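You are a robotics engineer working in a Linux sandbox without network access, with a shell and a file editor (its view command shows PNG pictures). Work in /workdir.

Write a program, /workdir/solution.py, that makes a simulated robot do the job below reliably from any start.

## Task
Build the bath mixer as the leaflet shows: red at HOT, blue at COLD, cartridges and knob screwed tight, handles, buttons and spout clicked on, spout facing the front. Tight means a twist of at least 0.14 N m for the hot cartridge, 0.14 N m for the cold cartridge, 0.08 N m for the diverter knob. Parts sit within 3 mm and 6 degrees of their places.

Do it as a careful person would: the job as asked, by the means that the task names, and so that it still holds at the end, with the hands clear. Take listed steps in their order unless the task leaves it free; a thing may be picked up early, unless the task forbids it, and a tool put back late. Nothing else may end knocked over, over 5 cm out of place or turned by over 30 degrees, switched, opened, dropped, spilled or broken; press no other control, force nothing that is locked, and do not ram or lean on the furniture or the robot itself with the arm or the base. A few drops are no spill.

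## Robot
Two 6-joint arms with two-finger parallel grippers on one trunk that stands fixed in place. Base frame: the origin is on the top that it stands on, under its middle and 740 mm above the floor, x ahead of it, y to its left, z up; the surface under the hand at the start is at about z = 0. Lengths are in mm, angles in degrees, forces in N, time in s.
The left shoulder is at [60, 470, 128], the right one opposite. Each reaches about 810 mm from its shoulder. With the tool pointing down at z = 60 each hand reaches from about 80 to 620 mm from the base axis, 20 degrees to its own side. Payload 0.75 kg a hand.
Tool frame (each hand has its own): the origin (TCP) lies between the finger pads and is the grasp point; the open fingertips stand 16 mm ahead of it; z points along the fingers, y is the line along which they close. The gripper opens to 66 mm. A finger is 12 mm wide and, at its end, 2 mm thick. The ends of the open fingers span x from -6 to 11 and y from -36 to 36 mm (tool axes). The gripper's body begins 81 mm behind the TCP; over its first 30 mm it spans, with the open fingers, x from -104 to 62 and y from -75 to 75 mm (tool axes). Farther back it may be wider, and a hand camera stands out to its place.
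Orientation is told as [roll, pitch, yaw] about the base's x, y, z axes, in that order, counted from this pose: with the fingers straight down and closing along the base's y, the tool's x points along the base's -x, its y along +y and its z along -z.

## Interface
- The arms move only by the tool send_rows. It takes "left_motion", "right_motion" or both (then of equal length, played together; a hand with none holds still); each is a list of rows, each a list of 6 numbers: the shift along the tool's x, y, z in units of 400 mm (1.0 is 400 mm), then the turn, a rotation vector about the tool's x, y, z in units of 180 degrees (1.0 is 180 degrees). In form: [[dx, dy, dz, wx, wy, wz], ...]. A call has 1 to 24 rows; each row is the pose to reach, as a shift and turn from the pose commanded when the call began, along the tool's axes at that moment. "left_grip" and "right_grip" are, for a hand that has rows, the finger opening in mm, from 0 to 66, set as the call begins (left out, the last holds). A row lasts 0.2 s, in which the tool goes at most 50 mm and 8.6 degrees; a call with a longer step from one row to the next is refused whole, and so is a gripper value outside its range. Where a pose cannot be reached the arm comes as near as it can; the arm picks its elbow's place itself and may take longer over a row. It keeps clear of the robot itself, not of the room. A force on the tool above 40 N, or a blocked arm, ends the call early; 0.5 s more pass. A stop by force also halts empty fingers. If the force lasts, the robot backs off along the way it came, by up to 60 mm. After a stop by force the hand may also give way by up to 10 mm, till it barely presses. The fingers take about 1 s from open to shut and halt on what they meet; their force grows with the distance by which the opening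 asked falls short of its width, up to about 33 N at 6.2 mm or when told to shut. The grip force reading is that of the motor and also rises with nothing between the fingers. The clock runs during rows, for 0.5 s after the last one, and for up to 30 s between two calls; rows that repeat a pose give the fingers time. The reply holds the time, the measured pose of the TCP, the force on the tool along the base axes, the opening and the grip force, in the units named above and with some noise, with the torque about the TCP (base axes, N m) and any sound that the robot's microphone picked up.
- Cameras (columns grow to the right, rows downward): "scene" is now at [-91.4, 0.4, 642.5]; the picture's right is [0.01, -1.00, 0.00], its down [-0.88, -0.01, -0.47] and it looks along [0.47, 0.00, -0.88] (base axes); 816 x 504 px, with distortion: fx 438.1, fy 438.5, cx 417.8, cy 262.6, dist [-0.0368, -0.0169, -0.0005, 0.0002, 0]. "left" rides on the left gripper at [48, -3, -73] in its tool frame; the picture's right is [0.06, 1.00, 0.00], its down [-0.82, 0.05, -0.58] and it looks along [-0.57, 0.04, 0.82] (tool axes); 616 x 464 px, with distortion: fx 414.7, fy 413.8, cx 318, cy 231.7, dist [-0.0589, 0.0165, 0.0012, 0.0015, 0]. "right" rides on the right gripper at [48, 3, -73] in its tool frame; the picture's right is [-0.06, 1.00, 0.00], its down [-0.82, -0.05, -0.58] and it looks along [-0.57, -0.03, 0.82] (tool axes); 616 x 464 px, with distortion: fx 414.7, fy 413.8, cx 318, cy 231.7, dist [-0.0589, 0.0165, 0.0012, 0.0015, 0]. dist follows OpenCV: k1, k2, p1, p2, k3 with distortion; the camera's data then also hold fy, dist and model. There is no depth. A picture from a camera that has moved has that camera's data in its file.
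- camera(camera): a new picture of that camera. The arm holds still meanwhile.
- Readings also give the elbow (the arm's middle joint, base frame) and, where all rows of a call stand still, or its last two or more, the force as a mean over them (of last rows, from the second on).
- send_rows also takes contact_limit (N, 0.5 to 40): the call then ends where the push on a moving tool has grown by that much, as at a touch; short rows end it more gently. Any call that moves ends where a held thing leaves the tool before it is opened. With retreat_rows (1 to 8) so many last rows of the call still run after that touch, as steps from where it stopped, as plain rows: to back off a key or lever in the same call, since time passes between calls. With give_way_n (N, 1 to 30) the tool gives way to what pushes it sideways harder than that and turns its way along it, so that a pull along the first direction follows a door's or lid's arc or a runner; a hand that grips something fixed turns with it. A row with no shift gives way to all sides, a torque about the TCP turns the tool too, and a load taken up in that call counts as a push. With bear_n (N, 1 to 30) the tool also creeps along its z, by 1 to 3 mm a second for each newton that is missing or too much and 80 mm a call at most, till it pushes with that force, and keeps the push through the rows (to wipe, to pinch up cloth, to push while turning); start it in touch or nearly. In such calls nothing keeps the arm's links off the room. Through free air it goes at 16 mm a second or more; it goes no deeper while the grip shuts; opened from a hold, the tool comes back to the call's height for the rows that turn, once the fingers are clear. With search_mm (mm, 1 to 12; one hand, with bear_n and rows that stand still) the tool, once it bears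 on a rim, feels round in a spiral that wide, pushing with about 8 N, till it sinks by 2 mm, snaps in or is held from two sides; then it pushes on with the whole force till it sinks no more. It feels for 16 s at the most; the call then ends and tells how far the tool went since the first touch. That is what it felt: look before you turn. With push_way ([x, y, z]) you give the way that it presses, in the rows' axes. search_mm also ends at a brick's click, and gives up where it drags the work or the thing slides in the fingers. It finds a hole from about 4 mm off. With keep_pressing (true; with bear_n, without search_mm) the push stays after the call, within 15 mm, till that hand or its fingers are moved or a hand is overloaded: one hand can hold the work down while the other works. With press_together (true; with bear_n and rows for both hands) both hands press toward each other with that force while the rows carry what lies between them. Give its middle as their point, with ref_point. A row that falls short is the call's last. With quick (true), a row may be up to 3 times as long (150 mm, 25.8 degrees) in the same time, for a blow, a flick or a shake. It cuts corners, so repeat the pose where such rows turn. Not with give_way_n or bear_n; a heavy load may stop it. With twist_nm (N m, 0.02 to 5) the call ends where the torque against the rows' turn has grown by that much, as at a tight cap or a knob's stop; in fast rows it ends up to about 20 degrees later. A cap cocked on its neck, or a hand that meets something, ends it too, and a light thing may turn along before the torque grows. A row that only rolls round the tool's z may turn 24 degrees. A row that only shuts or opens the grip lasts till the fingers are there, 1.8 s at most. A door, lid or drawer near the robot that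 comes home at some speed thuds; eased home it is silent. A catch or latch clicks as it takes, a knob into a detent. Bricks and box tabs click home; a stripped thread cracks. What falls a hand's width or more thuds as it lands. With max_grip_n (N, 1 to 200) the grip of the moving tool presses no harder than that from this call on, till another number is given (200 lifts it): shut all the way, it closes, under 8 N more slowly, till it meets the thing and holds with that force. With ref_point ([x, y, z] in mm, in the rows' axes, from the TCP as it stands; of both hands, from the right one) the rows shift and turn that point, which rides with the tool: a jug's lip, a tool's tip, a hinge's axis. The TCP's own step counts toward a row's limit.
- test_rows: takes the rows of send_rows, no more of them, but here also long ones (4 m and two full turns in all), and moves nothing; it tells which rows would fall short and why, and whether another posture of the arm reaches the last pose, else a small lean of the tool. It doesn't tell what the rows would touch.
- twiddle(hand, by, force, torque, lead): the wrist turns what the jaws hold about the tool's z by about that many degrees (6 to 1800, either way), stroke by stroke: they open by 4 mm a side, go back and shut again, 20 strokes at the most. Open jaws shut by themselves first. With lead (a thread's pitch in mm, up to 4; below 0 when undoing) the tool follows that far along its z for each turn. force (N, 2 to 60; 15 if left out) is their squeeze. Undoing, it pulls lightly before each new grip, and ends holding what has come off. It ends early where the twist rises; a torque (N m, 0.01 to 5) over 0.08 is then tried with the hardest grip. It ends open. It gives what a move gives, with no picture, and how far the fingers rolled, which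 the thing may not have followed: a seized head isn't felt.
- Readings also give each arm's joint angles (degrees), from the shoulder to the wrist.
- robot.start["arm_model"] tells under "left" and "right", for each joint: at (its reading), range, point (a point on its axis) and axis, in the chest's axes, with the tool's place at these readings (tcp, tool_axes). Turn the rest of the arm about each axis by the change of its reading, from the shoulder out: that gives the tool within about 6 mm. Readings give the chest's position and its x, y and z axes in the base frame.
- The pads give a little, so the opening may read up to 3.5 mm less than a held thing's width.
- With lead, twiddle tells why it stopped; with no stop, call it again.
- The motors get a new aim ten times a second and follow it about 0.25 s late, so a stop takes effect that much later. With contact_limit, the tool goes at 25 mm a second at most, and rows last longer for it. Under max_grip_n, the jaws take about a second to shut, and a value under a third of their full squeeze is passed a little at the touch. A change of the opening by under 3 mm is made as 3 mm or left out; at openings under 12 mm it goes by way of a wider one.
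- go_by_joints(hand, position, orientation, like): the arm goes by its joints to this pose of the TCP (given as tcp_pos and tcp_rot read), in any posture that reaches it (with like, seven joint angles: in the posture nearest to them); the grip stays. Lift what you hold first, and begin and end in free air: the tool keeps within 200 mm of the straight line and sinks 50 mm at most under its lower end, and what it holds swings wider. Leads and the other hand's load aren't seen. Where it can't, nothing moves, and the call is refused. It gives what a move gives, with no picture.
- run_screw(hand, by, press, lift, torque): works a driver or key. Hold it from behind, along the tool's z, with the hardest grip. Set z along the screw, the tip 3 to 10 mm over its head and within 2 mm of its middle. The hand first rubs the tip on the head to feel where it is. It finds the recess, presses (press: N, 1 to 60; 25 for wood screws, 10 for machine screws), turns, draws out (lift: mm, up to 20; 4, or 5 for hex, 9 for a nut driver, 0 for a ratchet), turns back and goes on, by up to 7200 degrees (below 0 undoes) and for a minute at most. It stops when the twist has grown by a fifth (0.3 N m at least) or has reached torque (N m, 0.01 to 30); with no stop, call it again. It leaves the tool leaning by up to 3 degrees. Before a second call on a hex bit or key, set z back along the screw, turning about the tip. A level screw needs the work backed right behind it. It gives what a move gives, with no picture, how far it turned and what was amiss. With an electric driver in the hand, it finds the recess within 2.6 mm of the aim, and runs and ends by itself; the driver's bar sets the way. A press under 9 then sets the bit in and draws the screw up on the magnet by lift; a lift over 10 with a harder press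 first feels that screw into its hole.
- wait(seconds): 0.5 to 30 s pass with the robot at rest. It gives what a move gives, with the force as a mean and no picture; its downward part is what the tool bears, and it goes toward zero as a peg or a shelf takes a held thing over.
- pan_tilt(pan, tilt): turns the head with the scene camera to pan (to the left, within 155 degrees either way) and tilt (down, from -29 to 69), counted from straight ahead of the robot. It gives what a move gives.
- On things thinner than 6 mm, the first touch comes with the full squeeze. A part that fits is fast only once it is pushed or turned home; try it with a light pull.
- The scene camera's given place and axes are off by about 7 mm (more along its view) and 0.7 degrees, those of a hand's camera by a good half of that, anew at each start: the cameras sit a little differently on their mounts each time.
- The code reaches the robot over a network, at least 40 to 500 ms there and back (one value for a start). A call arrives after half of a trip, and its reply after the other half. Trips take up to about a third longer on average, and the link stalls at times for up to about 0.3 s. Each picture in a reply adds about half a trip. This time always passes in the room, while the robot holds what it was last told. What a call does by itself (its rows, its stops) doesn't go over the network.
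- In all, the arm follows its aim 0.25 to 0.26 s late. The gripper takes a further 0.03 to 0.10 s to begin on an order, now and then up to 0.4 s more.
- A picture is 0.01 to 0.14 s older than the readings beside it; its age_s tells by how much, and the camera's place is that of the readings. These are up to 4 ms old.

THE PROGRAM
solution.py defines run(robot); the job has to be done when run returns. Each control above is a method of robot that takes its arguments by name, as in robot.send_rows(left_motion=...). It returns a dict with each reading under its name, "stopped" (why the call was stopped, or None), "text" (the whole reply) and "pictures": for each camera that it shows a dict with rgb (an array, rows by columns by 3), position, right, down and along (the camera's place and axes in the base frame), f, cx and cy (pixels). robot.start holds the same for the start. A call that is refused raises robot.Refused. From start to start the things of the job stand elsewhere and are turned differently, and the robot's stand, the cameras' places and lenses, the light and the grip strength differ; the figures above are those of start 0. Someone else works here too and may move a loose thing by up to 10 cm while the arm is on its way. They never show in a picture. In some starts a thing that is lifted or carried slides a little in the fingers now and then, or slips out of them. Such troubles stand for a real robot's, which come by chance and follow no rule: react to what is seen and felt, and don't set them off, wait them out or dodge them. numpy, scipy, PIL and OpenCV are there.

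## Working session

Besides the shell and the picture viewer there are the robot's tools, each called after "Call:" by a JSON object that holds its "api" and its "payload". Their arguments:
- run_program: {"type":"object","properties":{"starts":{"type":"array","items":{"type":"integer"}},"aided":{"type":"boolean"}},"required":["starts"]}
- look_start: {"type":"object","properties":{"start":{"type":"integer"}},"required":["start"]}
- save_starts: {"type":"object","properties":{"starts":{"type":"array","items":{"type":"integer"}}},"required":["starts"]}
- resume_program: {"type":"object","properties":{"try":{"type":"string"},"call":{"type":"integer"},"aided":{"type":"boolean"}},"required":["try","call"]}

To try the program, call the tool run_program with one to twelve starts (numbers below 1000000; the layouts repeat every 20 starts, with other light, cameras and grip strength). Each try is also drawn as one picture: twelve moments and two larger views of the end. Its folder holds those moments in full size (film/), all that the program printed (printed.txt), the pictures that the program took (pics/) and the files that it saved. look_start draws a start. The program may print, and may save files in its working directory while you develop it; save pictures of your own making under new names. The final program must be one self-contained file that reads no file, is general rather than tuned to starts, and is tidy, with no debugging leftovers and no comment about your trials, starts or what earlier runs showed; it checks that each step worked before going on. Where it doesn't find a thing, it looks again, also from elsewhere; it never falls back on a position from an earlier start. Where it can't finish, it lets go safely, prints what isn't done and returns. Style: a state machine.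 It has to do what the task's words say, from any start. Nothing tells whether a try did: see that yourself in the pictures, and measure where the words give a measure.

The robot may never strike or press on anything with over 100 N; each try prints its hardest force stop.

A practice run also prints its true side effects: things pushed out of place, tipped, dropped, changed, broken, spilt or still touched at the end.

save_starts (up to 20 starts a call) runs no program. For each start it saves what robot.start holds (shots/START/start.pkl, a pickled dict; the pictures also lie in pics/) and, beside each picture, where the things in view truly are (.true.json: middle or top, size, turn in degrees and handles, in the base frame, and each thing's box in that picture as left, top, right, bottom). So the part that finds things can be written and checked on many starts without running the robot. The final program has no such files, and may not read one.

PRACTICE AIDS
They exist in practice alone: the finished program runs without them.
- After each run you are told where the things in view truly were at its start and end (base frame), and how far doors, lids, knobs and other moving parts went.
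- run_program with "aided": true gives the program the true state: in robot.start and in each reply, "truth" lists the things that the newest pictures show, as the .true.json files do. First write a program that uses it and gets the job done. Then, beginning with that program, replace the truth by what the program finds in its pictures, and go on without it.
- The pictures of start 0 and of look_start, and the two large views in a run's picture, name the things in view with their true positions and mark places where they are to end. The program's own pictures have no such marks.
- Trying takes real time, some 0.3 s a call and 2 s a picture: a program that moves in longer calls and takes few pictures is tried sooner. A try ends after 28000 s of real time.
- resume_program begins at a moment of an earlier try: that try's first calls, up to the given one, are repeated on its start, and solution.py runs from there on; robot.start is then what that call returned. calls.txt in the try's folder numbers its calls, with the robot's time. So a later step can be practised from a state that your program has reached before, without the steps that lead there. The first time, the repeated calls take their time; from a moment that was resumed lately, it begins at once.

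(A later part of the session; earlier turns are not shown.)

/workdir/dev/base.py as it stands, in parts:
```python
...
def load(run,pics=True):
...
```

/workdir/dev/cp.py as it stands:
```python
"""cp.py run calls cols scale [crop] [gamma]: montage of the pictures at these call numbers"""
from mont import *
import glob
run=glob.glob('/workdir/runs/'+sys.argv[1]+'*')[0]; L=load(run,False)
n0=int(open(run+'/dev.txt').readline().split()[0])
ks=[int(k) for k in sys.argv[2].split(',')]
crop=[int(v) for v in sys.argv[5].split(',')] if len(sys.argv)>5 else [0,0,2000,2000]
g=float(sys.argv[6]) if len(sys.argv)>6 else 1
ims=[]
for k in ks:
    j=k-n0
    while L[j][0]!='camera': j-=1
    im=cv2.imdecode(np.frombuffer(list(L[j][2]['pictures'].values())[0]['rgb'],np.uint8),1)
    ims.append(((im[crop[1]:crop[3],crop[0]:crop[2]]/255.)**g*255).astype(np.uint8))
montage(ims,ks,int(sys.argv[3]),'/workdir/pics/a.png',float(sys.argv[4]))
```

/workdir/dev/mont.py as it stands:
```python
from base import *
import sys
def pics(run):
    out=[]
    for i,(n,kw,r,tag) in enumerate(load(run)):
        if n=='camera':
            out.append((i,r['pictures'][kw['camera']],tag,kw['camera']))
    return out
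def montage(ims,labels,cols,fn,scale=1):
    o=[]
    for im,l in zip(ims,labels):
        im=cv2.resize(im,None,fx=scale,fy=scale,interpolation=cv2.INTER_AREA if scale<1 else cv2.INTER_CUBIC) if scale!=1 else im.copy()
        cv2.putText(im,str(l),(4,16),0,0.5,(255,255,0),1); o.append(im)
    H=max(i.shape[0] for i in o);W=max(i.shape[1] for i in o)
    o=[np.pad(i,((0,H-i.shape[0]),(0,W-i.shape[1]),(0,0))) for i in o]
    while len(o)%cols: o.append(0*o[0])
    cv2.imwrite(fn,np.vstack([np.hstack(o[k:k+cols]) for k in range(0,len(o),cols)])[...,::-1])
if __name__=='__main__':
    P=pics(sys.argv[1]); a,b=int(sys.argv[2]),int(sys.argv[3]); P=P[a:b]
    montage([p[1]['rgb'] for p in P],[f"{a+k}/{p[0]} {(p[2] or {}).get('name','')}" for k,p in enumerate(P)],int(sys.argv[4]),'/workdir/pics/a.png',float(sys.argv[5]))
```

View /workdir/shots/17/pics/000_scene.png

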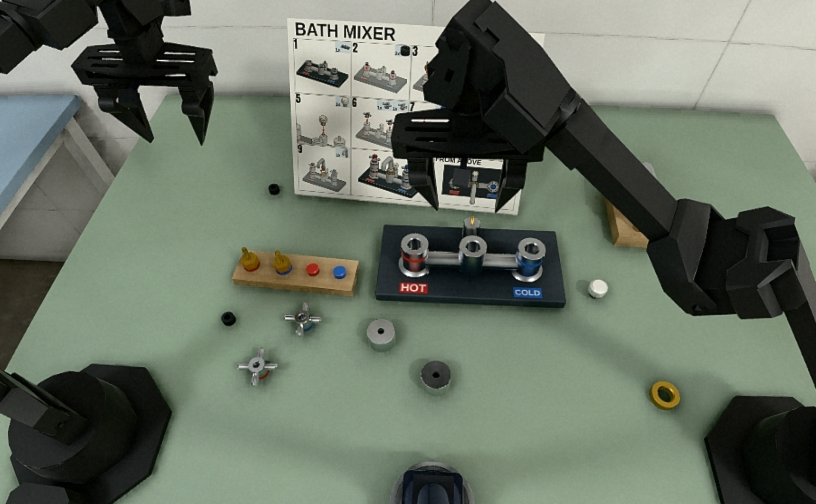

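Call:
{"api": "run_program", "payload": {"starts": [41,48,49,50,51,52,53,54,55,57,58,59]}}

```text
start 41: the program ran to its end; ended at 1872 s after 980 calls; force stops 0; side effects: none; picture: runs/032_start41/film.png
truly, at the start (base frame, mm): valve seat middle [469.0, 150.0, 6.0], turned 105.0 degrees; valve shroud middle [526.0, 240.0, 14.0], turned -83.0 degrees; valve seat middle [264.0, 302.0, 6.0], turned -25.0 degrees; valve shroud middle [213.0, 92.0, 14.0], turned -138.0 degrees; spout collar middle [220.0, -194.0, 6.0], turned 45.0 degrees; hot cartridge middle [399.0, 348.0, 35.0], turned -89.0 degrees; hot cross handle middle [134.0, 287.0, 14.0], turned -127.0 degrees; hot index button middle [401.0, 243.0, 20.0], turned -89.0 degrees; cold cartridge middle [400.0, 293.0, 35.0], turned -89.0 degrees; cold cross handle middle [252.0, 203.0, 14.0], turned -86.0 degrees; cold index button middle [402.0, 198.0, 20.0], turned -89.0 degrees; bath spout middle [400.0, -443.0, 13.0], turned 38.0 degrees; diverter knob middle [105.0, -347.0, 15.0], turned -180.0 degrees; bath mixer body middle [370.0, -50.0, 42.0], turned -90.0 degrees; cartridge block middle [400.0, 273.0, 9.0], turned -89.0 degrees; mixer leaflet middle [643.0, -68.0, 133.0], turned -82.0 degrees
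truly, at the end (base frame, mm): valve shroud middle [358.0, 41.0, 92.0], turned -143.0 degrees; valve shroud middle [359.0, -140.0, 92.0], turned -158.0 degrees; spout collar middle [358.0, -49.0, 84.0], turned 25.0 degrees; hot cross handle middle [358.0, 40.0, 122.0], turned -91.0 degrees; hot index button middle [358.0, 40.0, 137.0], turned -129.0 degrees; cold cross handle middle [358.0, -140.0, 122.0], turned -179.0 degrees; cold index button middle [358.0, -140.0, 137.0], turned -129.0 degrees; bath spout middle [316.0, -50.0, 123.0], turned -90.0 degrees; diverter knob middle [413.0, -50.0, 85.0], turned -90.0 degrees
hot valve seat: the mixer body is not in sight
hot valve seat: the mixer body is not in sight
hot valve seat: the mixer body is not in sight
hot valve seat: the mixer body is not in sight
hot valve seat: the mixer body is not in sight
hot valve seat: the part is not where it was
hot valve seat: mounted
cold valve seat: mounted
hot cartridge: mounted
cold cartridge: mounted
hot shroud: mounted
cold shroud: mounted
diverter knob: the part is not where it was
diverter knob: the part is not where it was
diverter knob: mounted
hot handle: mounted
cold handle: mounted
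hot button: mounted
cold button: mounted
collar: mounted
spout: mounted
The mixer is built.

start 48: the program ran to its end; ended at 1316 s after 720 calls; force stops 0; side effects: none; picture: runs/032_start48/film.png
truly, at the start (base frame, mm): valve seat middle [247.0, 3.0, 6.0], turned 74.0 degrees; valve shroud middle [479.0, 416.0, 14.0], turned -88.0 degrees; valve seat middle [281.0, 271.0, 6.0], turned 105.0 degrees; valve shroud middle [498.0, 215.0, 14.0], turned -103.0 degrees; spout collar middle [312.0, -412.0, 6.0], turned -32.0 degrees; hot cartridge middle [382.0, 371.0, 35.0], turned -104.0 degrees; hot cross handle middle [163.0, 341.0, 14.0], turned -104.0 degrees; hot index button middle [357.0, 269.0, 20.0], turned -104.0 degrees; cold cartridge middle [369.0, 317.0, 35.0], turned -104.0 degrees; cold cross handle middle [169.0, 249.0, 14.0], turned -94.0 degrees; cold index button middle [347.0, 225.0, 20.0], turned -104.0 degrees; bath spout middle [377.0, -257.0, 62.0], turned -72.0 degrees; diverter knob middle [193.0, -279.0, 15.0], turned 50.0 degrees; cartridge block middle [364.0, 298.0, 9.0], turned -104.0 degrees; bath mixer body middle [370.0, 0.0, 42.0], turned -90.0 degrees; spout block middle [379.0, -256.0, 36.0], turned -72.0 degrees
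truly, at the end (base frame, mm): valve shroud middle [358.0, 90.0, 92.0], turned -148.0 degrees; valve shroud middle [358.0, -91.0, 92.0], turned -144.0 degrees; spout collar middle [358.0, 0.0, 84.0], turned 9.0 degrees; hot cross handle middle [358.0, 90.0, 122.0], turned -89.0 degrees; hot index button middle [358.0, 90.0, 137.0], turned -144.0 degrees; cold cross handle middle [358.0, -90.0, 122.0], turned -179.0 degrees; cold index button middle [358.0, -90.0, 137.0], turned -143.0 degrees; bath spout middle [316.0, 0.0, 123.0], turned -90.0 degrees; diverter knob middle [413.0, 0.0, 85.0], turned 59.0 degrees
hot valve seat: mounted
cold valve seat: mounted
hot cartridge: mounted
cold cartridge: mounted
hot shroud: mounted
cold shroud: mounted
diverter knob: mounted
hot handle: mounted
cold handle: mounted
hot button: mounted
cold button: mounted
collar: mounted
spout: mounted
The mixer is built.

start 49: the program ran to its end; ended at 944 s after 466 calls; force stops 0; side effects: none; picture: runs/032_start49/film.png
truly, at the start (base frame, mm): valve seat middle [297.0, 255.0, 6.0], turned 154.0 degrees; valve shroud middle [500.0, 35.0, 14.0], turned 21.0 degrees; valve seat middle [378.0, 218.0, 6.0], turned 51.0 degrees; valve shroud middle [228.0, -88.0, 14.0], turned -27.0 degrees; spout collar middle [498.0, -34.0, 6.0], turned -61.0 degrees; hot cartridge middle [473.0, 309.0, 35.0], turned -78.0 degrees; hot cross handle middle [237.0, 376.0, 14.0], turned 46.0 degrees; hot index button middle [495.0, 206.0, 20.0], turned -78.0 degrees; cold cartridge middle [485.0, 255.0, 35.0], turned -78.0 degrees; cold cross handle middle [223.0, 241.0, 14.0], turned 48.0 degrees; cold index button middle [504.0, 162.0, 20.0], turned -78.0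 degrees; bath spout middle [439.0, -331.0, 62.0], turned -88.0 degrees; diverter knob middle [116.0, -287.0, 15.0], turned 55.0 degrees; bath mixer body middle [370.0, -50.0, 42.0], turned -90.0 degrees; cartridge block middle [489.0, 236.0, 9.0], turned -78.0 degrees; spout block middle [441.0, -331.0, 36.0], turned -88.0 degrees
truly, at the end (base frame, mm): valve shroud middle [358.0, 40.0, 92.0], turned 1.0 degrees; valve shroud middle [359.0, -140.0, 92.0], turned -25.0 degrees; spout collar middle [498.0, -34.0, 6.0], turned -61.0 degrees; hot cartridge middle [358.0, 40.0, 95.0], turned -78.0 degrees; hot cross handle middle [237.0, 376.0, 14.0], turned 46.0 degrees; hot index button middle [495.0, 206.0, 20.0], turned -78.0 degrees; cold cartridge middle [358.0, -140.0, 95.0], turned -78.0 degrees; cold cross handle middle [223.0, 241.0, 14.0], turned 48.0 degrees; cold index button middle [504.0, 162.0, 20.0], turned -78.0 degrees; bath spout middle [439.0, -331.0, 62.0], turned -88.0 degrees; diverter knob middle [215.0, 571.0, 14.0], turned -61.0 degrees
hot valve seat: the part is not under the hand
hot valve seat: mounted
cold valve seat: mounted
hot cartridge: mounted
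cold cartridge: mounted
hot shroud: mounted
cold shroud: mounted
diverter knob: the part slipped out of the hand
diverter knob: the part is not on the body
diverter knob: the part is not where it was
diverter knob: the part is not where it was
diverter knob: the part is not where it was
diverter knob: the part is not where it was
diverter knob: the part is not where it was
diverter knob: no hand can take the part
diverter knob: the part is not where it was
diverter knob: the part is not where it was
diverter knob: no hand can take the part
Not done: diverter knob, hot handle, cold handle, hot button, cold button, collar, spout

start 50: the program ran to its end; ended at 1591 s after 849 calls; force stops 0; side effects: none; picture: runs/032_start50/film.png
truly, at the start (base frame, mm): valve seat middle [297.0, 469.0, 6.0], turned 129.0 degrees; valve shroud middle [170.0, 33.0, 14.0], turned -132.0 degrees; valve seat middle [261.0, 389.0, 6.0], turned 58.0 degrees; valve shroud middle [499.0, 13.0, 14.0], turned 67.0 degrees; spout collar middle [195.0, -80.0, 6.0], turned -96.0 degrees; hot cartridge middle [509.0, 414.0, 35.0], turned -116.0 degrees; hot cross handle middle [168.0, 261.0, 14.0], turned -128.0 degrees; hot index button middle [462.0, 320.0, 20.0], turned -116.0 degrees; cold cartridge middle [484.0, 365.0, 35.0], turned -116.0 degrees; cold cross handle middle [348.0, 296.0, 14.0], turned -63.0 degrees; cold index button middle [442.0, 279.0, 20.0], turned -116.0 degrees; bath spout middle [419.0, -311.0, 62.0], turned -119.0 degrees; diverter knob middle [155.0, -161.0, 15.0], turned 72.0 degrees; bath mixer body middle [370.0, 0.0, 42.0], turned -90.0 degrees; cartridge block middle [475.0, 347.0, 9.0], turned -116.0 degrees; spout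 block middle [420.0, -312.0, 36.0], turned -119.0 degrees
truly, at the end (base frame, mm): valve shroud middle [357.0, 91.0, 92.0], turned -130.0 degrees; valve shroud middle [359.0, -90.0, 92.0], turned 24.0 degrees; spout collar middle [359.0, 0.0, 84.0], turned -74.0 degrees; hot cross handle middle [358.0, 90.0, 122.0], turned -93.0 degrees; hot index button middle [358.0, 90.0, 137.0], turned -176.0 degrees; cold cross handle middle [358.0, -90.0, 122.0], turned 180.0 degrees; cold index button middle [358.0, -90.0, 137.0], turned -155.0 degrees; bath spout middle [316.0, 0.0, 123.0], turned -89.0 degrees; diverter knob middle [413.0, 0.0, 85.0], turned -156.0 degrees
hot valve seat: mounted
cold valve seat: mounted
hot cartridge: mounted
cold cartridge: mounted
hot shroud: mounted
cold shroud: mounted
diverter knob: mounted
hot handle: mounted
cold handle: the part is not under the hand
cold handle: the part is not where it was
cold handle: mounted
hot button: mounted
cold button: mounted
collar: mounted
spout: mounted
The mixer is built.

start 51: the program ran to its end; ended at 1464 s after 784 calls; force stops 0; side effects: none; picture: runs/032_start51/film.png
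truly, at the start (base frame, mm): valve seat middle [381.0, 367.0, 6.0], turned -34.0 degrees; valve shroud middle [275.0, 249.0, 14.0], turned -118.0 degrees; valve seat middle [190.0, -87.0, 6.0], turned 152.0 degrees; valve shroud middle [515.0, -68.0, 14.0], turned -165.0 degrees; spout collar middle [196.0, -142.0, 6.0], turned 118.0 degrees; hot cartridge middle [420.0, 265.0, 35.0], turned -60.0 degrees; hot cross handle middle [197.0, 240.0, 14.0], turned 96.0 degrees; hot index button middle [472.0, 174.0, 20.0], turned -60.0 degrees; cold cartridge middle [447.0, 217.0, 35.0], turned -60.0 degrees; cold cross handle middle [315.0, 134.0, 14.0], turned -94.0 degrees; cold index button middle [495.0, 135.0, 20.0], turned -60.0 degrees; bath spout middle [480.0, -428.0, 62.0], turned -90.0 degrees; diverter knob middle [364.0, -429.0, 15.0], turned -71.0 degrees; bath mixer body middle [370.0, -150.0, 42.0], turned -90.0 degrees; cartridge block middle [457.0, 200.0, 9.0], turned -60.0 degrees; spout block middle [482.0, -428.0, 36.0], turned -90.0 degrees
truly, at the end (base frame, mm): valve shroud middle [357.0, -61.0, 92.0], turned 80.0 degrees; valve shroud middle [357.0, -240.0, 92.0], turned -145.0 degrees; spout collar middle [358.0, -150.0, 84.0], turned 97.0 degrees; hot cross handle middle [358.0, -60.0, 122.0], turned -88.0 degrees; hot index button middle [358.0, -60.0, 137.0], turned 121.0 degrees; cold cross handle middle [358.0, -240.0, 122.0], turned -179.0 degrees; cold index button middle [358.0, -240.0, 137.0], turned -61.0 degrees; bath spout middle [316.0, -150.0, 123.0], turned -90.0 degrees; diverter knob middle [413.0, -150.0, 85.0], turned 64.0 degrees; spout block middle [481.0, -428.0, 36.0], turned -90.0 degrees
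hot valve seat: mounted
cold valve seat: mounted
hot cartridge: mounted
cold cartridge: mounted
hot shroud: mounted
cold shroud: mounted
diverter knob: mounted
hot handle: mounted
cold handle: mounted
hot button: mounted
cold button: mounted
collar: mounted
spout: mounted
The mixer is built.

start 52: the program ran to its end; ended at 1317 s after 788 calls; force stops 0; side effects: none; picture: runs/032_start52/film.png
truly, at the start (base frame, mm): valve seat middle [129.0, 184.0, 6.0], turned -86.0 degrees; valve shroud middle [272.0, 388.0, 14.0], turned 173.0 degrees; valve seat middle [499.0, 115.0, 6.0], turned -178.0 degrees; valve shroud middle [456.0, 171.0, 14.0], turned 164.0 degrees; spout collar middle [142.0, -194.0, 6.0], turned -121.0 degrees; hot cartridge middle [364.0, 318.0, 35.0], turned -100.0 degrees; hot cross handle middle [174.0, 336.0, 14.0], turned -54.0 degrees; hot index button middle [345.0, 214.0, 20.0], turned -100.0 degrees; cold cartridge middle [354.0, 264.0, 35.0], turned -100.0 degrees; cold cross handle middle [199.0, 138.0, 14.0], turned -99.0 degrees; cold index button middle [337.0, 170.0, 20.0], turned -100.0 degrees; bath spout middle [412.0, -338.0, 62.0], turned -126.0 degrees; diverter knob middle [132.0, -337.0, 15.0], turned 4.0 degrees; bath mixer body middle [370.0, -50.0, 42.0], turned -90.0 degrees; cartridge block middle [351.0, 244.0, 9.0], turned -100.0 degrees; spout block middle [414.0, -339.0, 36.0], turned -126.0 degrees
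truly, at the end (base frame, mm): valve shroud middle [357.0, 38.0, 92.0], turned 129.0 degrees; valve shroud middle [355.0, -142.0, 92.0], turned 121.0 degrees; spout collar middle [356.0, -52.0, 84.0], turned -144.0 degrees; hot cross handle middle [358.0, 38.0, 122.0], turned 0.0 degrees; hot index button middle [358.0, 38.0, 137.0], turned -121.0 degrees; cold cross handle middle [355.0, -142.0, 122.0], turned -179.0 degrees; cold index button middle [355.0, -142.0, 137.0], turned -141.0 degrees; bath spout middle [315.0, -52.0, 123.0], turned -91.0 degrees; diverter knob middle [412.0, -53.0, 85.0], turned -147.0 degrees
hot valve seat: mounted
cold valve seat: the part is not under the hand
cold valve seat: the part is not where it was
cold valve seat: mounted
hot cartridge: mounted
cold cartridge: mounted
hot shroud: mounted
cold shroud: mounted
diverter knob: mounted
hot handle: mounted
cold handle: mounted
hot button: mounted
cold button: mounted
collar: mounted
spout: mounted
The mixer is built.

start 53: the program ran to its end; ended at 1788 s after 826 calls; force stops 0; side effects: none; picture: runs/032_start53/film.png
truly, at the start (base frame, mm): valve seat middle [227.0, 246.0, 6.0], turned -45.0 degrees; valve shroud middle [444.0, 236.0, 14.0], turned 11.0 degrees; valve seat middle [425.0, 92.0, 6.0], turned -111.0 degrees; valve shroud middle [167.0, -115.0, 14.0], turned -171.0 degrees; spout collar middle [164.0, -334.0, 6.0], turned 10.0 degrees; hot cartridge middle [350.0, 308.0, 35.0], turned -91.0 degrees; hot cross handle middle [159.0, 299.0, 14.0], turned 4.0 degrees; hot index button middle [347.0, 203.0, 20.0], turned -91.0 degrees; cold cartridge middle [348.0, 253.0, 35.0], turned -91.0 degrees; cold cross handle middle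 [185.0, 96.0, 14.0], turned -105.0 degrees; cold index button middle [346.0, 158.0, 20.0], turned -91.0 degrees; bath spout middle [352.0, -318.0, 62.0], turned -98.0 degrees; diverter knob middle [236.0, -279.0, 15.0], turned -111.0 degrees; bath mixer body middle [320.0, -50.0, 42.0], turned -90.0 degrees; cartridge block middle [348.0, 233.0, 9.0], turned -91.0 degrees; mixer leaflet middle [560.0, -154.0, 133.0], turned -86.0 degrees
truly, at the end (base frame, mm): valve shroud middle [308.0, 41.0, 92.0], turned -32.0 degrees; valve shroud middle [307.0, -141.0, 92.0], turned -173.0 degrees; spout collar middle [307.0, -51.0, 84.0], turned 9.0 degrees; hot cross handle middle [308.0, 40.0, 122.0], turned 0.0 degrees; hot index button middle [308.0, 40.0, 137.0], turned -111.0 degrees; cold cross handle middle [308.0, -140.0, 122.0], turned 90.0 degrees; cold index button middle [308.0, -140.0, 137.0], turned -131.0 degrees; bath spout middle [266.0, -51.0, 123.0], turned -89.0 degrees; diverter knob middle [363.0, -50.0, 85.0], turned 35.0 degrees; spout block middle [354.0, -318.0, 36.0], turned -98.0 degrees
hot valve seat: mounted
cold valve seat: the part is not where it was
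cold valve seat: the part is not where it was
cold valve seat: the part is not where it was
cold valve seat: the part is not where it was
cold valve seat: no hand can take the part
cold valve seat: no hand can take the part
cold valve seat: no hand can take the part
cold valve seat: the part is not where it was
cold valve seat: no hand can take the part
cold valve seat: mounted
hot cartridge: mounted
cold cartridge: mounted
hot shroud: mounted
cold shroud: mounted
diverter knob: mounted
hot handle: mounted
cold handle: mounted
hot button: mounted
cold button: mounted
collar: mounted
spout: mounted
The mixer is built.

start 54: the program ran to its end; ended at 963 s after 575 calls; force stops 0; side effects: none; picture: runs/032_start54/film.png
truly, at the start (base frame, mm): valve seat middle [396.0, 396.0, 6.0], turned 55.0 degrees; valve shroud middle [196.0, 72.0, 14.0], turned -159.0 degrees; valve seat middle [224.0, -14.0, 6.0], turned -13.0 degrees; valve shroud middle [235.0, -165.0, 14.0], turned 50.0 degrees; spout collar middle [191.0, -76.0, 6.0], turned -53.0 degrees; hot cartridge middle [409.0, 325.0, 35.0], turned -111.0 degrees; hot cross handle middle [239.0, 337.0, 14.0], turned -55.0 degrees; hot index button middle [371.0, 227.0, 20.0], turned -111.0 degrees; cold cartridge middle [389.0, 274.0, 35.0], turned -111.0 degrees; cold cross handle middle [215.0, 156.0, 14.0], turned -120.0 degrees; cold index button middle [354.0, 186.0, 20.0], turned -111.0 degrees; bath spout middle [486.0, -286.0, 62.0], turned -80.0 degrees; diverter knob middle [172.0, -389.0, 15.0], turned -112.0 degrees; bath mixer body middle [370.0, -50.0, 42.0], turned -90.0 degrees; cartridge block middle [382.0, 255.0, 9.0], turned -111.0 degrees; mixer leaflet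 middle [621.0, 16.0, 133.0], turned -98.0 degrees
truly, at the end (base frame, mm): valve shroud middle [357.0, 40.0, 92.0], turned -118.0 degrees; valve shroud middle [357.0, -140.0, 92.0], turned 48.0 degrees; spout collar middle [191.0, -76.0, 6.0], turned -53.0 degrees; hot cartridge middle [358.0, 40.0, 95.0], turned -140.0 degrees; hot cross handle middle [239.0, 337.0, 14.0], turned -55.0 degrees; hot index button middle [371.0, 228.0, 20.0], turned -111.0 degrees; cold cartridge middle [358.0, -140.0, 95.0], turned -140.0 degrees; cold cross handle middle [215.0, 156.0, 14.0], turned -120.0 degrees; cold index button middle [354.0, 186.0, 20.0], turned -111.0 degrees; bath spout middle [486.0, -286.0, 62.0], turned -80.0 degrees; diverter knob middle [172.0, -389.0, 15.0], turned -112.0 degrees
hot valve seat: mounted
cold valve seat: mounted
hot cartridge: the part is not screwed home
hot cartridge: mounted
cold cartridge: mounted
hot shroud: the part is not where it was
hot shroud: mounted
cold shroud: mounted
diverter knob: the jaws closed to 0 mm
diverter knob: the jaws closed to 0 mm
diverter knob: the jaws closed to 0 mm
diverter knob: the jaws closed to 0 mm
diverter knob: the jaws closed to 0 mm
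diverter knob: the jaws closed to 0 mm
diverter knob: the jaws closed to 0 mm
diverter knob: the jaws closed to 0 mm
diverter knob: the jaws closed to 0 mm
diverter knob: the jaws closed to 0 mm
diverter knob: the jaws closed to 0 mm
Not done: diverter knob, hot handle, cold handle, hot button, cold button, collar, spout

start 55: the program ran to its end; ended at 1328 s after 765 calls; force stops 0; side effects: none; picture: runs/032_start55/film.png
truly, at the start (base frame, mm): valve seat middle [395.0, 140.0, 6.0], turned -127.0 degrees; valve shroud middle [216.0, 233.0, 14.0], turned 100.0 degrees; valve seat middle [506.0, 244.0, 6.0], turned -58.0 degrees; valve shroud middle [518.0, 145.0, 14.0], turned 65.0 degrees; spout collar middle [307.0, -499.0, 6.0], turned -151.0 degrees; hot cartridge middle [396.0, 361.0, 35.0], turned -86.0 degrees; hot cross handle middle [196.0, 316.0, 14.0], turned 129.0 degrees; hot index button middle [402.0, 256.0, 20.0], turned -86.0 degrees; cold cartridge middle [399.0, 306.0, 35.0], turned -86.0 degrees; cold cross handle middle [155.0, 104.0, 14.0], turned -106.0 degrees; cold index button middle [405.0, 211.0, 20.0], turned -86.0 degrees; bath spout middle [469.0, -298.0, 62.0], turned -108.0 degrees; diverter knob middle [322.0, -326.0, 15.0], turned 167.0 degrees; bath mixer body middle [370.0, -50.0, 42.0], turned -90.0 degrees; cartridge block middle [400.0, 286.0, 9.0], turned -86.0 degrees; spout block middle [471.0, -298.0, 36.0], turned -108.0 degrees
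truly, at the end (base frame, mm): valve shroud middle [357.0, 40.0, 92.0], turned 100.0 degrees; valve shroud middle [356.0, -140.0, 92.0], turned 43.0 degrees; spout collar middle [356.0, -50.0, 84.0], turned -90.0 degrees; hot cross handle middle [357.0, 40.0, 122.0], turned 179.0 degrees; hot index button middle [357.0, 40.0, 137.0], turned -107.0 degrees; cold cross handle middle [357.0, -140.0, 122.0], turned 0.0 degrees; cold index button middle [357.0, -140.0, 137.0], turned -130.0 degrees; bath spout middle [315.0, -50.0, 123.0], turned -91.0 degrees; diverter knob middle [412.0, -50.0, 85.0], turned 22.0 degrees
hot valve seat: mounted
cold valve seat: mounted
hot cartridge: mounted
cold cartridge: mounted
hot shroud: mounted
cold shroud: mounted
diverter knob: mounted
hot handle: mounted
cold handle: mounted
hot button: mounted
cold button: mounted
collar: mounted
spout: mounted
The mixer is built.

start 57: the program ran to its end; ended at 1433 s after 758 calls; force stops 0; side effects: none; picture: runs/032_start57/film.png
truly, at the start (base frame, mm): valve seat middle [533.0, 321.0, 6.0], turned -142.0 degrees; valve shroud middle [168.0, 0.0, 14.0], turned -147.0 degrees; valve seat middle [251.0, 327.0, 6.0], turned -123.0 degrees; valve shroud middle [231.0, 83.0, 14.0], turned -112.0 degrees; spout collar middle [160.0, -325.0, 6.0], turned -32.0 degrees; hot cartridge middle [347.0, 311.0, 35.0], turned -94.0 degrees; hot cross handle middle [170.0, 256.0, 14.0], turned -87.0 degrees; hot index button middle [340.0, 206.0, 20.0], turned -94.0 degrees; cold cartridge middle [343.0, 256.0, 35.0], turned -94.0 degrees; cold cross handle middle [250.0, 205.0, 14.0], turned -91.0 degrees; cold index button middle [337.0, 161.0, 20.0],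 turned -94.0 degrees; bath spout middle [494.0, -343.0, 62.0], turned -92.0 degrees; diverter knob middle [328.0, -253.0, 15.0], turned -92.0 degrees; bath mixer body middle [370.0, -50.0, 42.0], turned -90.0 degrees; mixer leaflet middle [604.0, 62.0, 133.0], turned -94.0 degrees; cartridge block middle [342.0, 236.0, 9.0], turned -94.0 degrees
truly, at the end (base frame, mm): valve shroud middle [357.0, -140.0, 92.0], turned -144.0 degrees; valve shroud middle [357.0, 41.0, 92.0], turned -119.0 degrees; spout collar middle [357.0, -50.0, 84.0], turned -52.0 degrees; hot cross handle middle [358.0, 40.0, 122.0], turned -88.0 degrees; hot index button middle [358.0, 40.0, 137.0], turned -110.0 degrees; cold cross handle middle [358.0, -140.0, 122.0], turned 179.0 degrees; cold index button middle [358.0, -140.0, 137.0], turned -112.0 degrees; bath spout middle [316.0, -50.0, 123.0], turned -90.0 degrees; diverter knob middle [413.0, -50.0, 85.0], turned 93.0 degrees
hot valve seat: mounted
cold valve seat: mounted
hot cartridge: mounted
cold cartridge: mounted
hot shroud: mounted
cold shroud: mounted
diverter knob: mounted
hot handle: mounted
cold handle: mounted
hot button: mounted
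cold button: mounted
collar: mounted
spout: mounted
The mixer is built.

start 58: the program ran to its end; ended at 1240 s after 786 calls; force stops 1, the hardest at 40 N; side effects: none; picture: runs/032_start58/film.png
truly, at the start (base frame, mm): valve seat middle [461.0, 228.0, 6.0], turned 56.0 degrees; valve shroud middle [307.0, 471.0, 14.0], turned 117.0 degrees; valve seat middle [190.0, 284.0, 6.0], turned 122.0 degrees; valve shroud middle [518.0, 456.0, 14.0], turned -142.0 degrees; spout collar middle [214.0, -54.0, 6.0], turned 121.0 degrees; hot cartridge middle [342.0, 379.0, 35.0], turned -74.0 degrees; hot cross handle middle [202.0, 356.0, 14.0], turned -107.0 degrees; hot index button middle [370.0, 278.0, 20.0], turned -74.0 degrees; cold cartridge middle [357.0, 326.0, 35.0], turned -74.0 degrees; cold cross handle middle [123.0, 192.0, 14.0], turned -117.0 degrees; cold index button middle [382.0, 234.0, 20.0], turned -74.0 degrees; bath spout middle [386.0, -285.0, 62.0], turned -123.0 degrees; diverter knob middle [145.0, -342.0, 15.0], turned -128.0 degrees; spout block middle [388.0, -286.0, 36.0], turned -123.0 degrees; cartridge block middle [362.0, 307.0, 9.0], turned -74.0 degrees
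truly, at the end (base frame, mm): valve shroud middle [358.0, 91.0, 92.0], turned 59.0 degrees; valve shroud middle [357.0, -91.0, 92.0], turned 120.0 degrees; spout collar middle [357.0, -1.0, 84.0], turned 100.0 degrees; hot cross handle middle [358.0, 90.0, 122.0], turned -91.0 degrees; hot index button middle [358.0, 90.0, 137.0], turned -115.0 degrees; cold cross handle middle [358.0, -90.0, 122.0], turned -179.0 degrees; cold index button middle [358.0, -90.0, 137.0], turned -116.0 degrees; bath spout middle [316.0, -1.0, 123.0], turned -89.0 degrees; diverter knob middle [413.0, 0.0, 85.0], turned 30.0 degrees
hot valve seat: mounted
cold valve seat: mounted
hot cartridge: the part is not screwed home
hot cartridge: the part is not screwed home
hot cartridge: mounted
cold cartridge: mounted
hot shroud: mounted
cold shroud: mounted
diverter knob: mounted
hot handle: mounted
cold handle: mounted
hot button: mounted
cold button: mounted
collar: mounted
spout: mounted
The mixer is built.

start 59: the program ran to its end; ended at 1332 s after 752 calls; force stops 0; side effects: none; picture: runs/032_start59/film.png
truly, at the start (base frame, mm): valve seat middle [135.0, 142.0, 6.0], turned 117.0 degrees; valve shroud middle [499.0, 230.0, 14.0], turned 117.0 degrees; valve seat middle [543.0, 77.0, 6.0], turned 113.0 degrees; valve shroud middle [388.0, 442.0, 14.0], turned -19.0 degrees; spout collar middle [217.0, 59.0, 6.0], turned -74.0 degrees; hot cartridge middle [403.0, 348.0, 35.0], turned -88.0 degrees; hot cross handle middle [252.0, 345.0, 14.0], turned -92.0 degrees; hot index button middle [407.0, 243.0, 20.0], turned -88.0 degrees; cold cartridge middle [405.0, 293.0, 35.0], turned -88.0 degrees; cold cross handle middle [256.0, 191.0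, 14.0], turned -119.0 degrees; cold index button middle [409.0, 198.0, 20.0], turned -88.0 degrees; bath spout middle [437.0, -344.0, 62.0], turned -101.0 degrees; diverter knob middle [241.0, -427.0, 15.0], turned -173.0 degrees; spout block middle [439.0, -344.0, 36.0], turned -101.0 degrees; cartridge block middle [406.0, 273.0, 9.0], turned -88.0 degrees
truly, at the end (base frame, mm): valve shroud middle [359.0, -140.0, 92.0], turned 77.0 degrees; valve shroud middle [358.0, 41.0, 92.0], turned -75.0 degrees; spout collar middle [358.0, -50.0, 84.0], turned -91.0 degrees; hot cross handle middle [358.0, 40.0, 122.0], turned -91.0 degrees; hot index button middle [358.0, 40.0, 137.0], turned -127.0 degrees; cold cross handle middle [358.0, -140.0, 122.0], turned -178.0 degrees; cold index button middle [358.0, -140.0, 137.0], turned -128.0 degrees; bath spout middle [316.0, -50.0, 123.0], turned -90.0 degrees; diverter knob middle [413.0, -50.0, 85.0], turned -35.0 degrees
hot valve seat: mounted
cold valve seat: mounted
hot cartridge: mounted
cold cartridge: mounted
hot shroud: mounted
cold shroud: mounted
diverter knob: mounted
hot handle: mounted
cold handle: mounted
hot button: mounted
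cold button: mounted
collar: mounted
spout: mounted
The mixer is built.
```

```bash
cd /workdir/dev; cp -r src src_032; grep -n -A75 -m1 -- "-- CHOOSE diverter" ../runs/032_start49/dev.txt | cut -c1-200
```

```text
230:364 -- CHOOSE diverter knob t 666.6
231-364 plan right diverter knob 2.11 [114.3 -284.4 0.0] [410.8 -47.7 76.0] [73.0 -18.0 150.0 3.0 48.0 -13.0] [49.0 41.0 49.0 3.0 88.0 -104.0] lean 0.00
232-364 -- APPROACH diverter knob t 666.6
233-369 seen [-1.1 -1.0 0.7] 11.1 0.96 0.82 0.00
234-369 plan right diverter knob 2.03 [113.2 -285.4 0.8] [410.8 -47.7 76.0] [73.0 -19.0 150.0 3.0 48.0 6.0] [49.0 41.0 49.0 3.0 88.0 -114.0] lean 0.00
235-369 -- GRASP diverter knob t 676.8
236-371 seen [-0.6 0.3 -0.9] 0.63 0.94 0.88 0.00
237-373 at grasp [-0.0 -0.3 0.2]
238-375 grip 25.9 29.9
239-377 held [-0.1 0.1 1.0] [0.1 -0.7 0.1] 1.00 0.14 0.72 0.00 25.9
240-377 -- CARRY diverter knob t 687.5
241-379 reply t 695.8 [-5.8 -7.0 -2.9] 0.00 stopped in row 24 (right hand): the held thing left the tool; the commanded pose is now the measured one
242-380 PRINT diverter knob: the part slipped out of the hand
243-380 -- RELEASE diverter knob t 697.1
244-383 -- CHECK diverter knob t 701.0
245-385 body [0.5 0.4 0.3] 0.06 0.77 194
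246-389 body [0.1 0.2 0.7] 0.10 0.85 240
247-389 check None None None None None False
248-389 PRINT diverter knob: the part is not on the body
249-389 -- SEARCH diverter knob t 708.9
250-393 head [368.3 -47.4 -10.7] 0.19 0.60 652
251-393 table [369.0 -47.3 0.0] blo76(486,238) blo49(440,-329) col79(496,-31) but78(501,165) but65(491,209) han54(221,243) spo43(482,-328) han38(234,378) kno48(200,567,T68) MISSING
252-393 -- CHOOSE diverter knob t 718.3
253-393 plan left None 1.12 [200.1 566.8 6.3] [230.0 40.0 0.0] [33.0 9.0 129.0 -2.0 73.0 4.0] [-71.0 13.0 121.0 28.0 11.0 -39.0] lean 35.0
254-393 -- APPROACH diverter knob t 718.3
255-396 seen [2.9 -5.0 -2.6] -11.3 0.25 0.10 0.00
256-396 PRINT diverter knob: the part is not where it was
257-396 -- SEARCH diverter knob t 727.4
258-399 head [368.3 -47.4 -10.7] 0.20 0.60 652
259-399 table [369.0 -47.3 0.0] blo76(486,238) blo49(440,-329) col79(496,-31) but78(501,165) but65(491,209) han54(221,243) spo43(482,-328) han38(234,378) kno48(587,-115) MISSING
260-399 -- CHOOSE diverter knob t 730.6
261-399 plan right None 19.8 [587.4 -115.2 0.1] [510.0 -180.0 0.0] [36.0 59.0 32.0 -6.0 76.0 -139.0] [37.0 46.0 57.0 -11.0 82.0 -63.0] lean 15.0
262-399 -- APPROACH diverter knob t 730.6
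263-404 seen [-14.4 22.3 3.3] -15.0 0.06 0.00 0.00
264-404 PRINT diverter knob: the part is not where it was
265-404 -- SEARCH diverter knob t 752.2
266-409 head [368.4 -47.4 -10.7] 0.22 0.60 652
267-409 table [369.0 -47.3 0.0] blo76(486,238) blo49(440,-329) col79(496,-31) but78(501,165) but65(491,209) han54(221,243) spo43(482,-328) han38(234,378) kno48(589,-151) MISSING
268-409 -- CHOOSE diverter knob t 767.0
269-409 plan right None 16.0 [588.6 -150.7 0.3] [510.0 -180.0 0.0] [32.0 50.0 50.0 -3.0 66.0 -154.0] [37.0 46.0 57.0 -11.0 82.0 -63.0] lean 15.0
270-409 -- APPROACH diverter knob t 767.0
271-414 seen [-4.4 -13.0 0.0] -0.01 0.08 0.00 0.00
272-414 PRINT diverter knob: the part is not where it was
273-414 -- SEARCH diverter knob t 788.1
274-419 head [368.3 -47.4 -10.7] 0.21 0.59 652
275-419 table [369.0 -47.3 0.0] blo76(486,238) blo49(440,-329) col79(496,-31) but78(501,165) but65(491,209) han54(221,243) spo43(482,-328) han38(234,378) kno40(570,185) MISSING
276-419 -- CHOOSE diverter knob t 802.3
277-419 plan left None 10.6 [570.0 184.6 0.1] [230.0 0.0 0.0] [-31.0 42.0 64.0 4.0 59.0 149.0] [-70.0 46.0 56.0 -3.0 91.0 5.0] lean 15.0
278-419 -- APPROACH diverter knob t 802.3
279-425 seen [5.5 -10.4 2.9] 16.9 0.19 0.03 0.00
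280-425 PRINT diverter knob: the part is not where it was
281-425 -- SEARCH diverter knob t 824.8
282-431 head [368.4 -47.4 -10.7] 0.22 0.59 652
283-431 table [369.0 -47.3 0.0] blo76(486,238) blo49(440,-329) col79(496,-31) but78(501,165) but65(491,209) han54(221,243) spo43(482,-328) han38(234,378) kno37(585,-44) MISSING
284-431 -- CHOOSE diverter knob t 840.3
285-431 plan right None 9.2 [584.9 -43.6 0.3] [510.0 -180.0 0.0] [43.0 56.0 41.0 -15.0 57.0 40.0] [28.0 25.0 99.0 21.0 27.0 -27.0] lean 30.0
286-431 -- APPROACH diverter knob t 840.3
287-435 seen [4.2 -4.8 1.0] 18.6 0.38 0.38 0.00
288-435 PRINT diverter knob: the part is not where it was
289-435 -- SEARCH diverter knob t 855.7
290-440 head [368.3 -47.4 -10.7] 0.21 0.60 652
291-440 table [369.0 -47.3 0.0] blo76(486,238) blo49(440,-329) col79(496,-31) but78(501,165) but65(491,209) han54(221,243) spo43(482,-328) han38(234,378) kno30(488,-408,T90) MISSING
292-440 -- CHOOSE diverter knob t 865.6
293-440 PRINT diverter knob: no hand can take the part
294-440 -- SEARCH diverter knob t 865.6
295-442 head [368.3 -47.4 -10.7] 0.21 0.61 652
296-442 table [369.0 -47.3 0.0] blo76(486,238) blo49(440,-329) col79(496,-31) but78(501,165) but65(491,209) han54(221,243) spo43(482,-328) han38(234,378) kno33(592,-202) MISSING
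297-442 -- CHOOSE diverter knob t 865.6
298-442 plan right None 15.3 [592.1 -202.0 0.0] [510.0 -180.0 0.0] [28.0 45.0 59.0 -5.0 62.0 -145.0] [37.0 46.0 57.0 -11.0 82.0 -63.0] lean 15.0
299-442 -- APPROACH diverter knob t 865.6
300-447 seen [0.6 17.9 2.8] -7.5 0.08 0.02 0.00
301-447 PRINT diverter knob: the part is not where it was
302-447 -- SEARCH diverter knob t 892.6
303-452 head [368.3 -47.4 -10.7] 0.19 0.60 652
304-452 table [369.0 -47.3 0.0] blo76(486,238) blo49(440,-329) col79(496,-31) but78(501,165) but65(491,209) han54(221,243) spo43(482,-328) han38(234,378) MISSING diverter knob
305-454 head [368.8 -47.6 -10.7] 0.35 0.59 650
```

```bash
cd /workdir/dev; grep -m1 "table" ../runs/032_start54/dev.txt | cut -c1-300; grep -A26 -m1 -- "-- CHOOSE diverter" ../runs/032_start54/dev.txt | cut -c1-200
```

```text
22 table [373.1 -59.2 -0.0] blo72(385,246) blo56(491,-297) col93(194,-85) but85(357,176) kno85(174,-398) but83(374,217) shr82(199,64) sea78(228,-23) shr78(238,-174) sea73(398,385) car70(392,264) han66(219,148) car64(412,314) han49(242,327) spo39(533,-291) MISSING
364 -- CHOOSE diverter knob t 696.8
364 plan right diverter knob 7.7 [173.7 -397.6 -0.1] [415.6 -58.4 76.0] [39.0 -27.0 156.0 -5.0 53.0 6.0] [52.0 44.0 46.0 -7.0 90.0 -128.0] lean 2.00
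364 -- APPROACH diverter knob t 696.8
367 seen [0.1 -1.5 0.7] -5.2 0.94 0.84 0.00
367 plan right diverter knob 8.1 [173.8 -399.1 0.6] [415.6 -58.4 76.0] [39.0 -29.0 157.0 -5.0 52.0 41.0] [52.0 45.0 43.0 -5.0 93.0 -119.0] lean 0.00
367 -- GRASP diverter knob t 705.0
369 seen [0.2 0.7 -0.8] 0.30 0.89 0.80 0.00
378 at grasp [-4.5 1.5 -34.8]
380 grip 0.00 25.8
383 PRINT diverter knob: the jaws closed to 0 mm
383 -- CHOOSE diverter knob t 725.5
383 plan right diverter knob 8.1 [174.0 -398.4 -0.1] [415.6 -58.4 76.0] [39.0 -29.0 157.0 -5.0 52.0 41.0] [52.0 45.0 43.0 -5.0 93.0 -119.0] lean 0.00
383 -- APPROACH diverter knob t 725.5
386 seen [-0.3 -0.3 0.9] 0.07 0.96 0.72 0.00
386 plan right diverter knob 7.8 [173.7 -398.7 0.8] [415.6 -58.4 76.0] [39.0 -29.0 157.0 -5.0 52.0 41.0] [52.0 45.0 43.0 -5.0 93.0 -119.0] lean 0.00
386 -- GRASP diverter knob t 728.9
388 seen [0.6 0.6 0.3] -0.16 0.94 0.79 0.00
397 at grasp [-1.8 1.9 -49.5]
399 grip 0.00 24.5
402 PRINT diverter knob: the jaws closed to 0 mm
402 -- CHOOSE diverter knob t 748.4
402 plan right diverter knob 6.8 [174.3 -398.1 1.2] [415.6 -58.4 76.0] [39.0 -29.0 157.0 -5.0 52.0 41.0] [52.0 45.0 43.0 -5.0 93.0 -119.0] lean 0.00
402 -- APPROACH diverter knob t 748.4
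405 seen [-0.5 -0.6 -0.2] -0.07 0.96 0.70 0.00
405 plan right diverter knob 7.6 [173.8 -398.7 1.0] [415.6 -58.4 76.0] [39.0 -29.0 157.0 -5.0 52.0 41.0] [52.0 45.0 43.0 -5.0 93.0 -119.0] lean 0.00
405 -- GRASP diverter knob t 752.0
407 seen [0.2 0.6 -0.3] 0.01 0.96 0.83 0.00
```

```bash
cd /workdir/dev; cat rw.py; python3 - <<'E'
from base import *
L=load('../runs/032_start54',False)
for k in range(366,380):
    n,kw,r,_=L[k]
    if 'right_tcp_pos' in r: print(k,n,r['right_tcp_pos'],r['right_joint angles'],[l[:260] for l in r['text'].split('\n') if not l.startswith(('left_','right_','time_s','chest','head'))])
E
python3 cp.py 032_start49 393,396 2 1
```

```text
"""rw.py run k0 k1: one line per call"""
from hv import *
run,L,n0=open_run(sys.argv[1])
for k in range(int(sys.argv[2]),int(sys.argv[3])+1):
    n,kw,r,tag=L[k-n0]
    if n!='send_rows': print(k,n,kw); continue
    s='left' if 'left_motion' in kw else 'right'
    o={a:b for a,b in kw.items() if 'motion' not in a}
    print(k,len(kw[s+'_motion']),np.array(r[s+'_tcp_pos']),np.array(r[s+'_tcp_rot']),'F',np.array(r[s+'_wrist_force']),'M',r[s+'_moment'][2],'g',r[s+'_finger_gap'],r[s+'_gripper_force'],*['%s=%s'%(a[-6:],b) for a,b in o.items()],(r['stopped'] or '')[:60],*[l for l in r['text'].split('\n') if l.startswith('heard')])
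366 send_rows [179.9, -395.0, 99.3] [39.1, -38.3, 0.0, 148.2, -5.3, 70.9, 5.9] ["right joints allow a turn about the tool's z of: [50.0, -40.0]"]
368 send_rows [183.8, -393.0, 68.3] [38.7, -34.6, 0.0, 152.7, -5.7, 61.6, 32.1] ["right hand out of reach, approached as far as the arm can: row 6 (row 6: the arm would meet the robot's body; short by 9.0 mm and 7.0 degrees)", "right joints allow a turn about the tool's z of: [0.0, -40.0]"]
370 send_rows [183.8, -393.0, 68.2] [38.7, -34.6, 0.0, 152.7, -5.7, 61.6, 32.1] ["right hand out of reach, approached as far as the arm can: row 1 (row 1: the arm would meet the robot's body; short by 6.0 mm and 4.0 degrees)", "right joints allow a turn about the tool's z of: [0.0, -40.0]"]
371 send_rows [183.8, -393.0, 68.2] [38.7, -34.6, 0.0, 152.7, -5.7, 61.6, 32.1] ["right hand out of reach, approached as far as the arm can: row 1 (row 1: the arm would meet the robot's body; short by 7.0 mm and 4.0 degrees)", "right joints allow a turn about the tool's z of: [0.0, -40.0]"]
372 send_rows [183.8, -393.0, 68.2] [38.7, -34.6, 0.0, 152.7, -5.7, 61.6, 32.1] ["right hand out of reach, approached as far as the arm can: row 1 (row 1: the arm would meet the robot's body; short by 10.0 mm and 3.0 degrees)", "right joints allow a turn about the tool's z of: [0.0, -40.0]"]
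373 send_rows [183.8, -393.0, 68.2] [38.7, -34.6, 0.0, 152.7, -5.7, 61.5, 32.1] ["right hand out of reach, approached as far as the arm can: row 1 (row 1: the arm would meet the robot's body; short by 8.0 mm and 2.0 degrees)", "right joints allow a turn about the tool's z of: [0.0, -40.0]"]
374 send_rows [183.8, -393.0, 68.1] [38.7, -34.6, 0.0, 152.8, -5.7, 61.5, 32.1] ["right hand out of reach, approached as far as the arm can: row 1 (row 1: the arm would meet the robot's body; short by 9.0 mm and 2.0 degrees)", "right joints allow a turn about the tool's z of: [0.0, -40.0]"]
375 send_rows [183.8, -393.0, 68.1] [38.7, -34.6, 0.0, 152.8, -5.7, 61.5, 32.1] ["right hand out of reach, approached as far as the arm can: row 1 (row 1: the arm would meet the robot's body; short by 9.0 mm and 2.0 degrees)", "right joints allow a turn about the tool's z of: [0.0, -40.0]"]
376 send_rows [183.8, -393.0, 68.1] [38.7, -34.6, 0.0, 152.8, -5.7, 61.5, 32.1] ["right hand out of reach, approached as far as the arm can: row 1 (row 1: the arm would meet the robot's body; short by 9.0 mm and 2.0 degrees)", "right joints allow a turn about the tool's z of: [0.0, -40.0]"]
377 send_rows [183.8, -393.0, 68.1] [38.7, -34.6, 0.0, 152.8, -5.7, 61.5, 32.1] ["right hand out of reach, approached as far as the arm can: row 1 (row 1: the arm would meet the robot's body; short by 9.0 mm and 2.0 degrees)", "right joints allow a turn about the tool's z of: [0.0, -40.0]"]
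378 send_rows [183.8, -393.0, 68.1] [38.7, -34.6, 0.0, 152.8, -5.7, 61.5, 32.1] ["right hand out of reach, approached as far as the arm can: row 1 (row 1: the arm would meet the robot's body; short by 9.0 mm and 2.0 degrees)", "right joints allow a turn about the tool's z of: [0.0, -40.0]"]
379 send_rows [180.0, -395.1, 64.3] [38.7, -34.3, 0.0, 153.4, -5.3, 61.5, 33.9] ["right joints allow a turn about the tool's z of: [140.0, -210.0]"]
```

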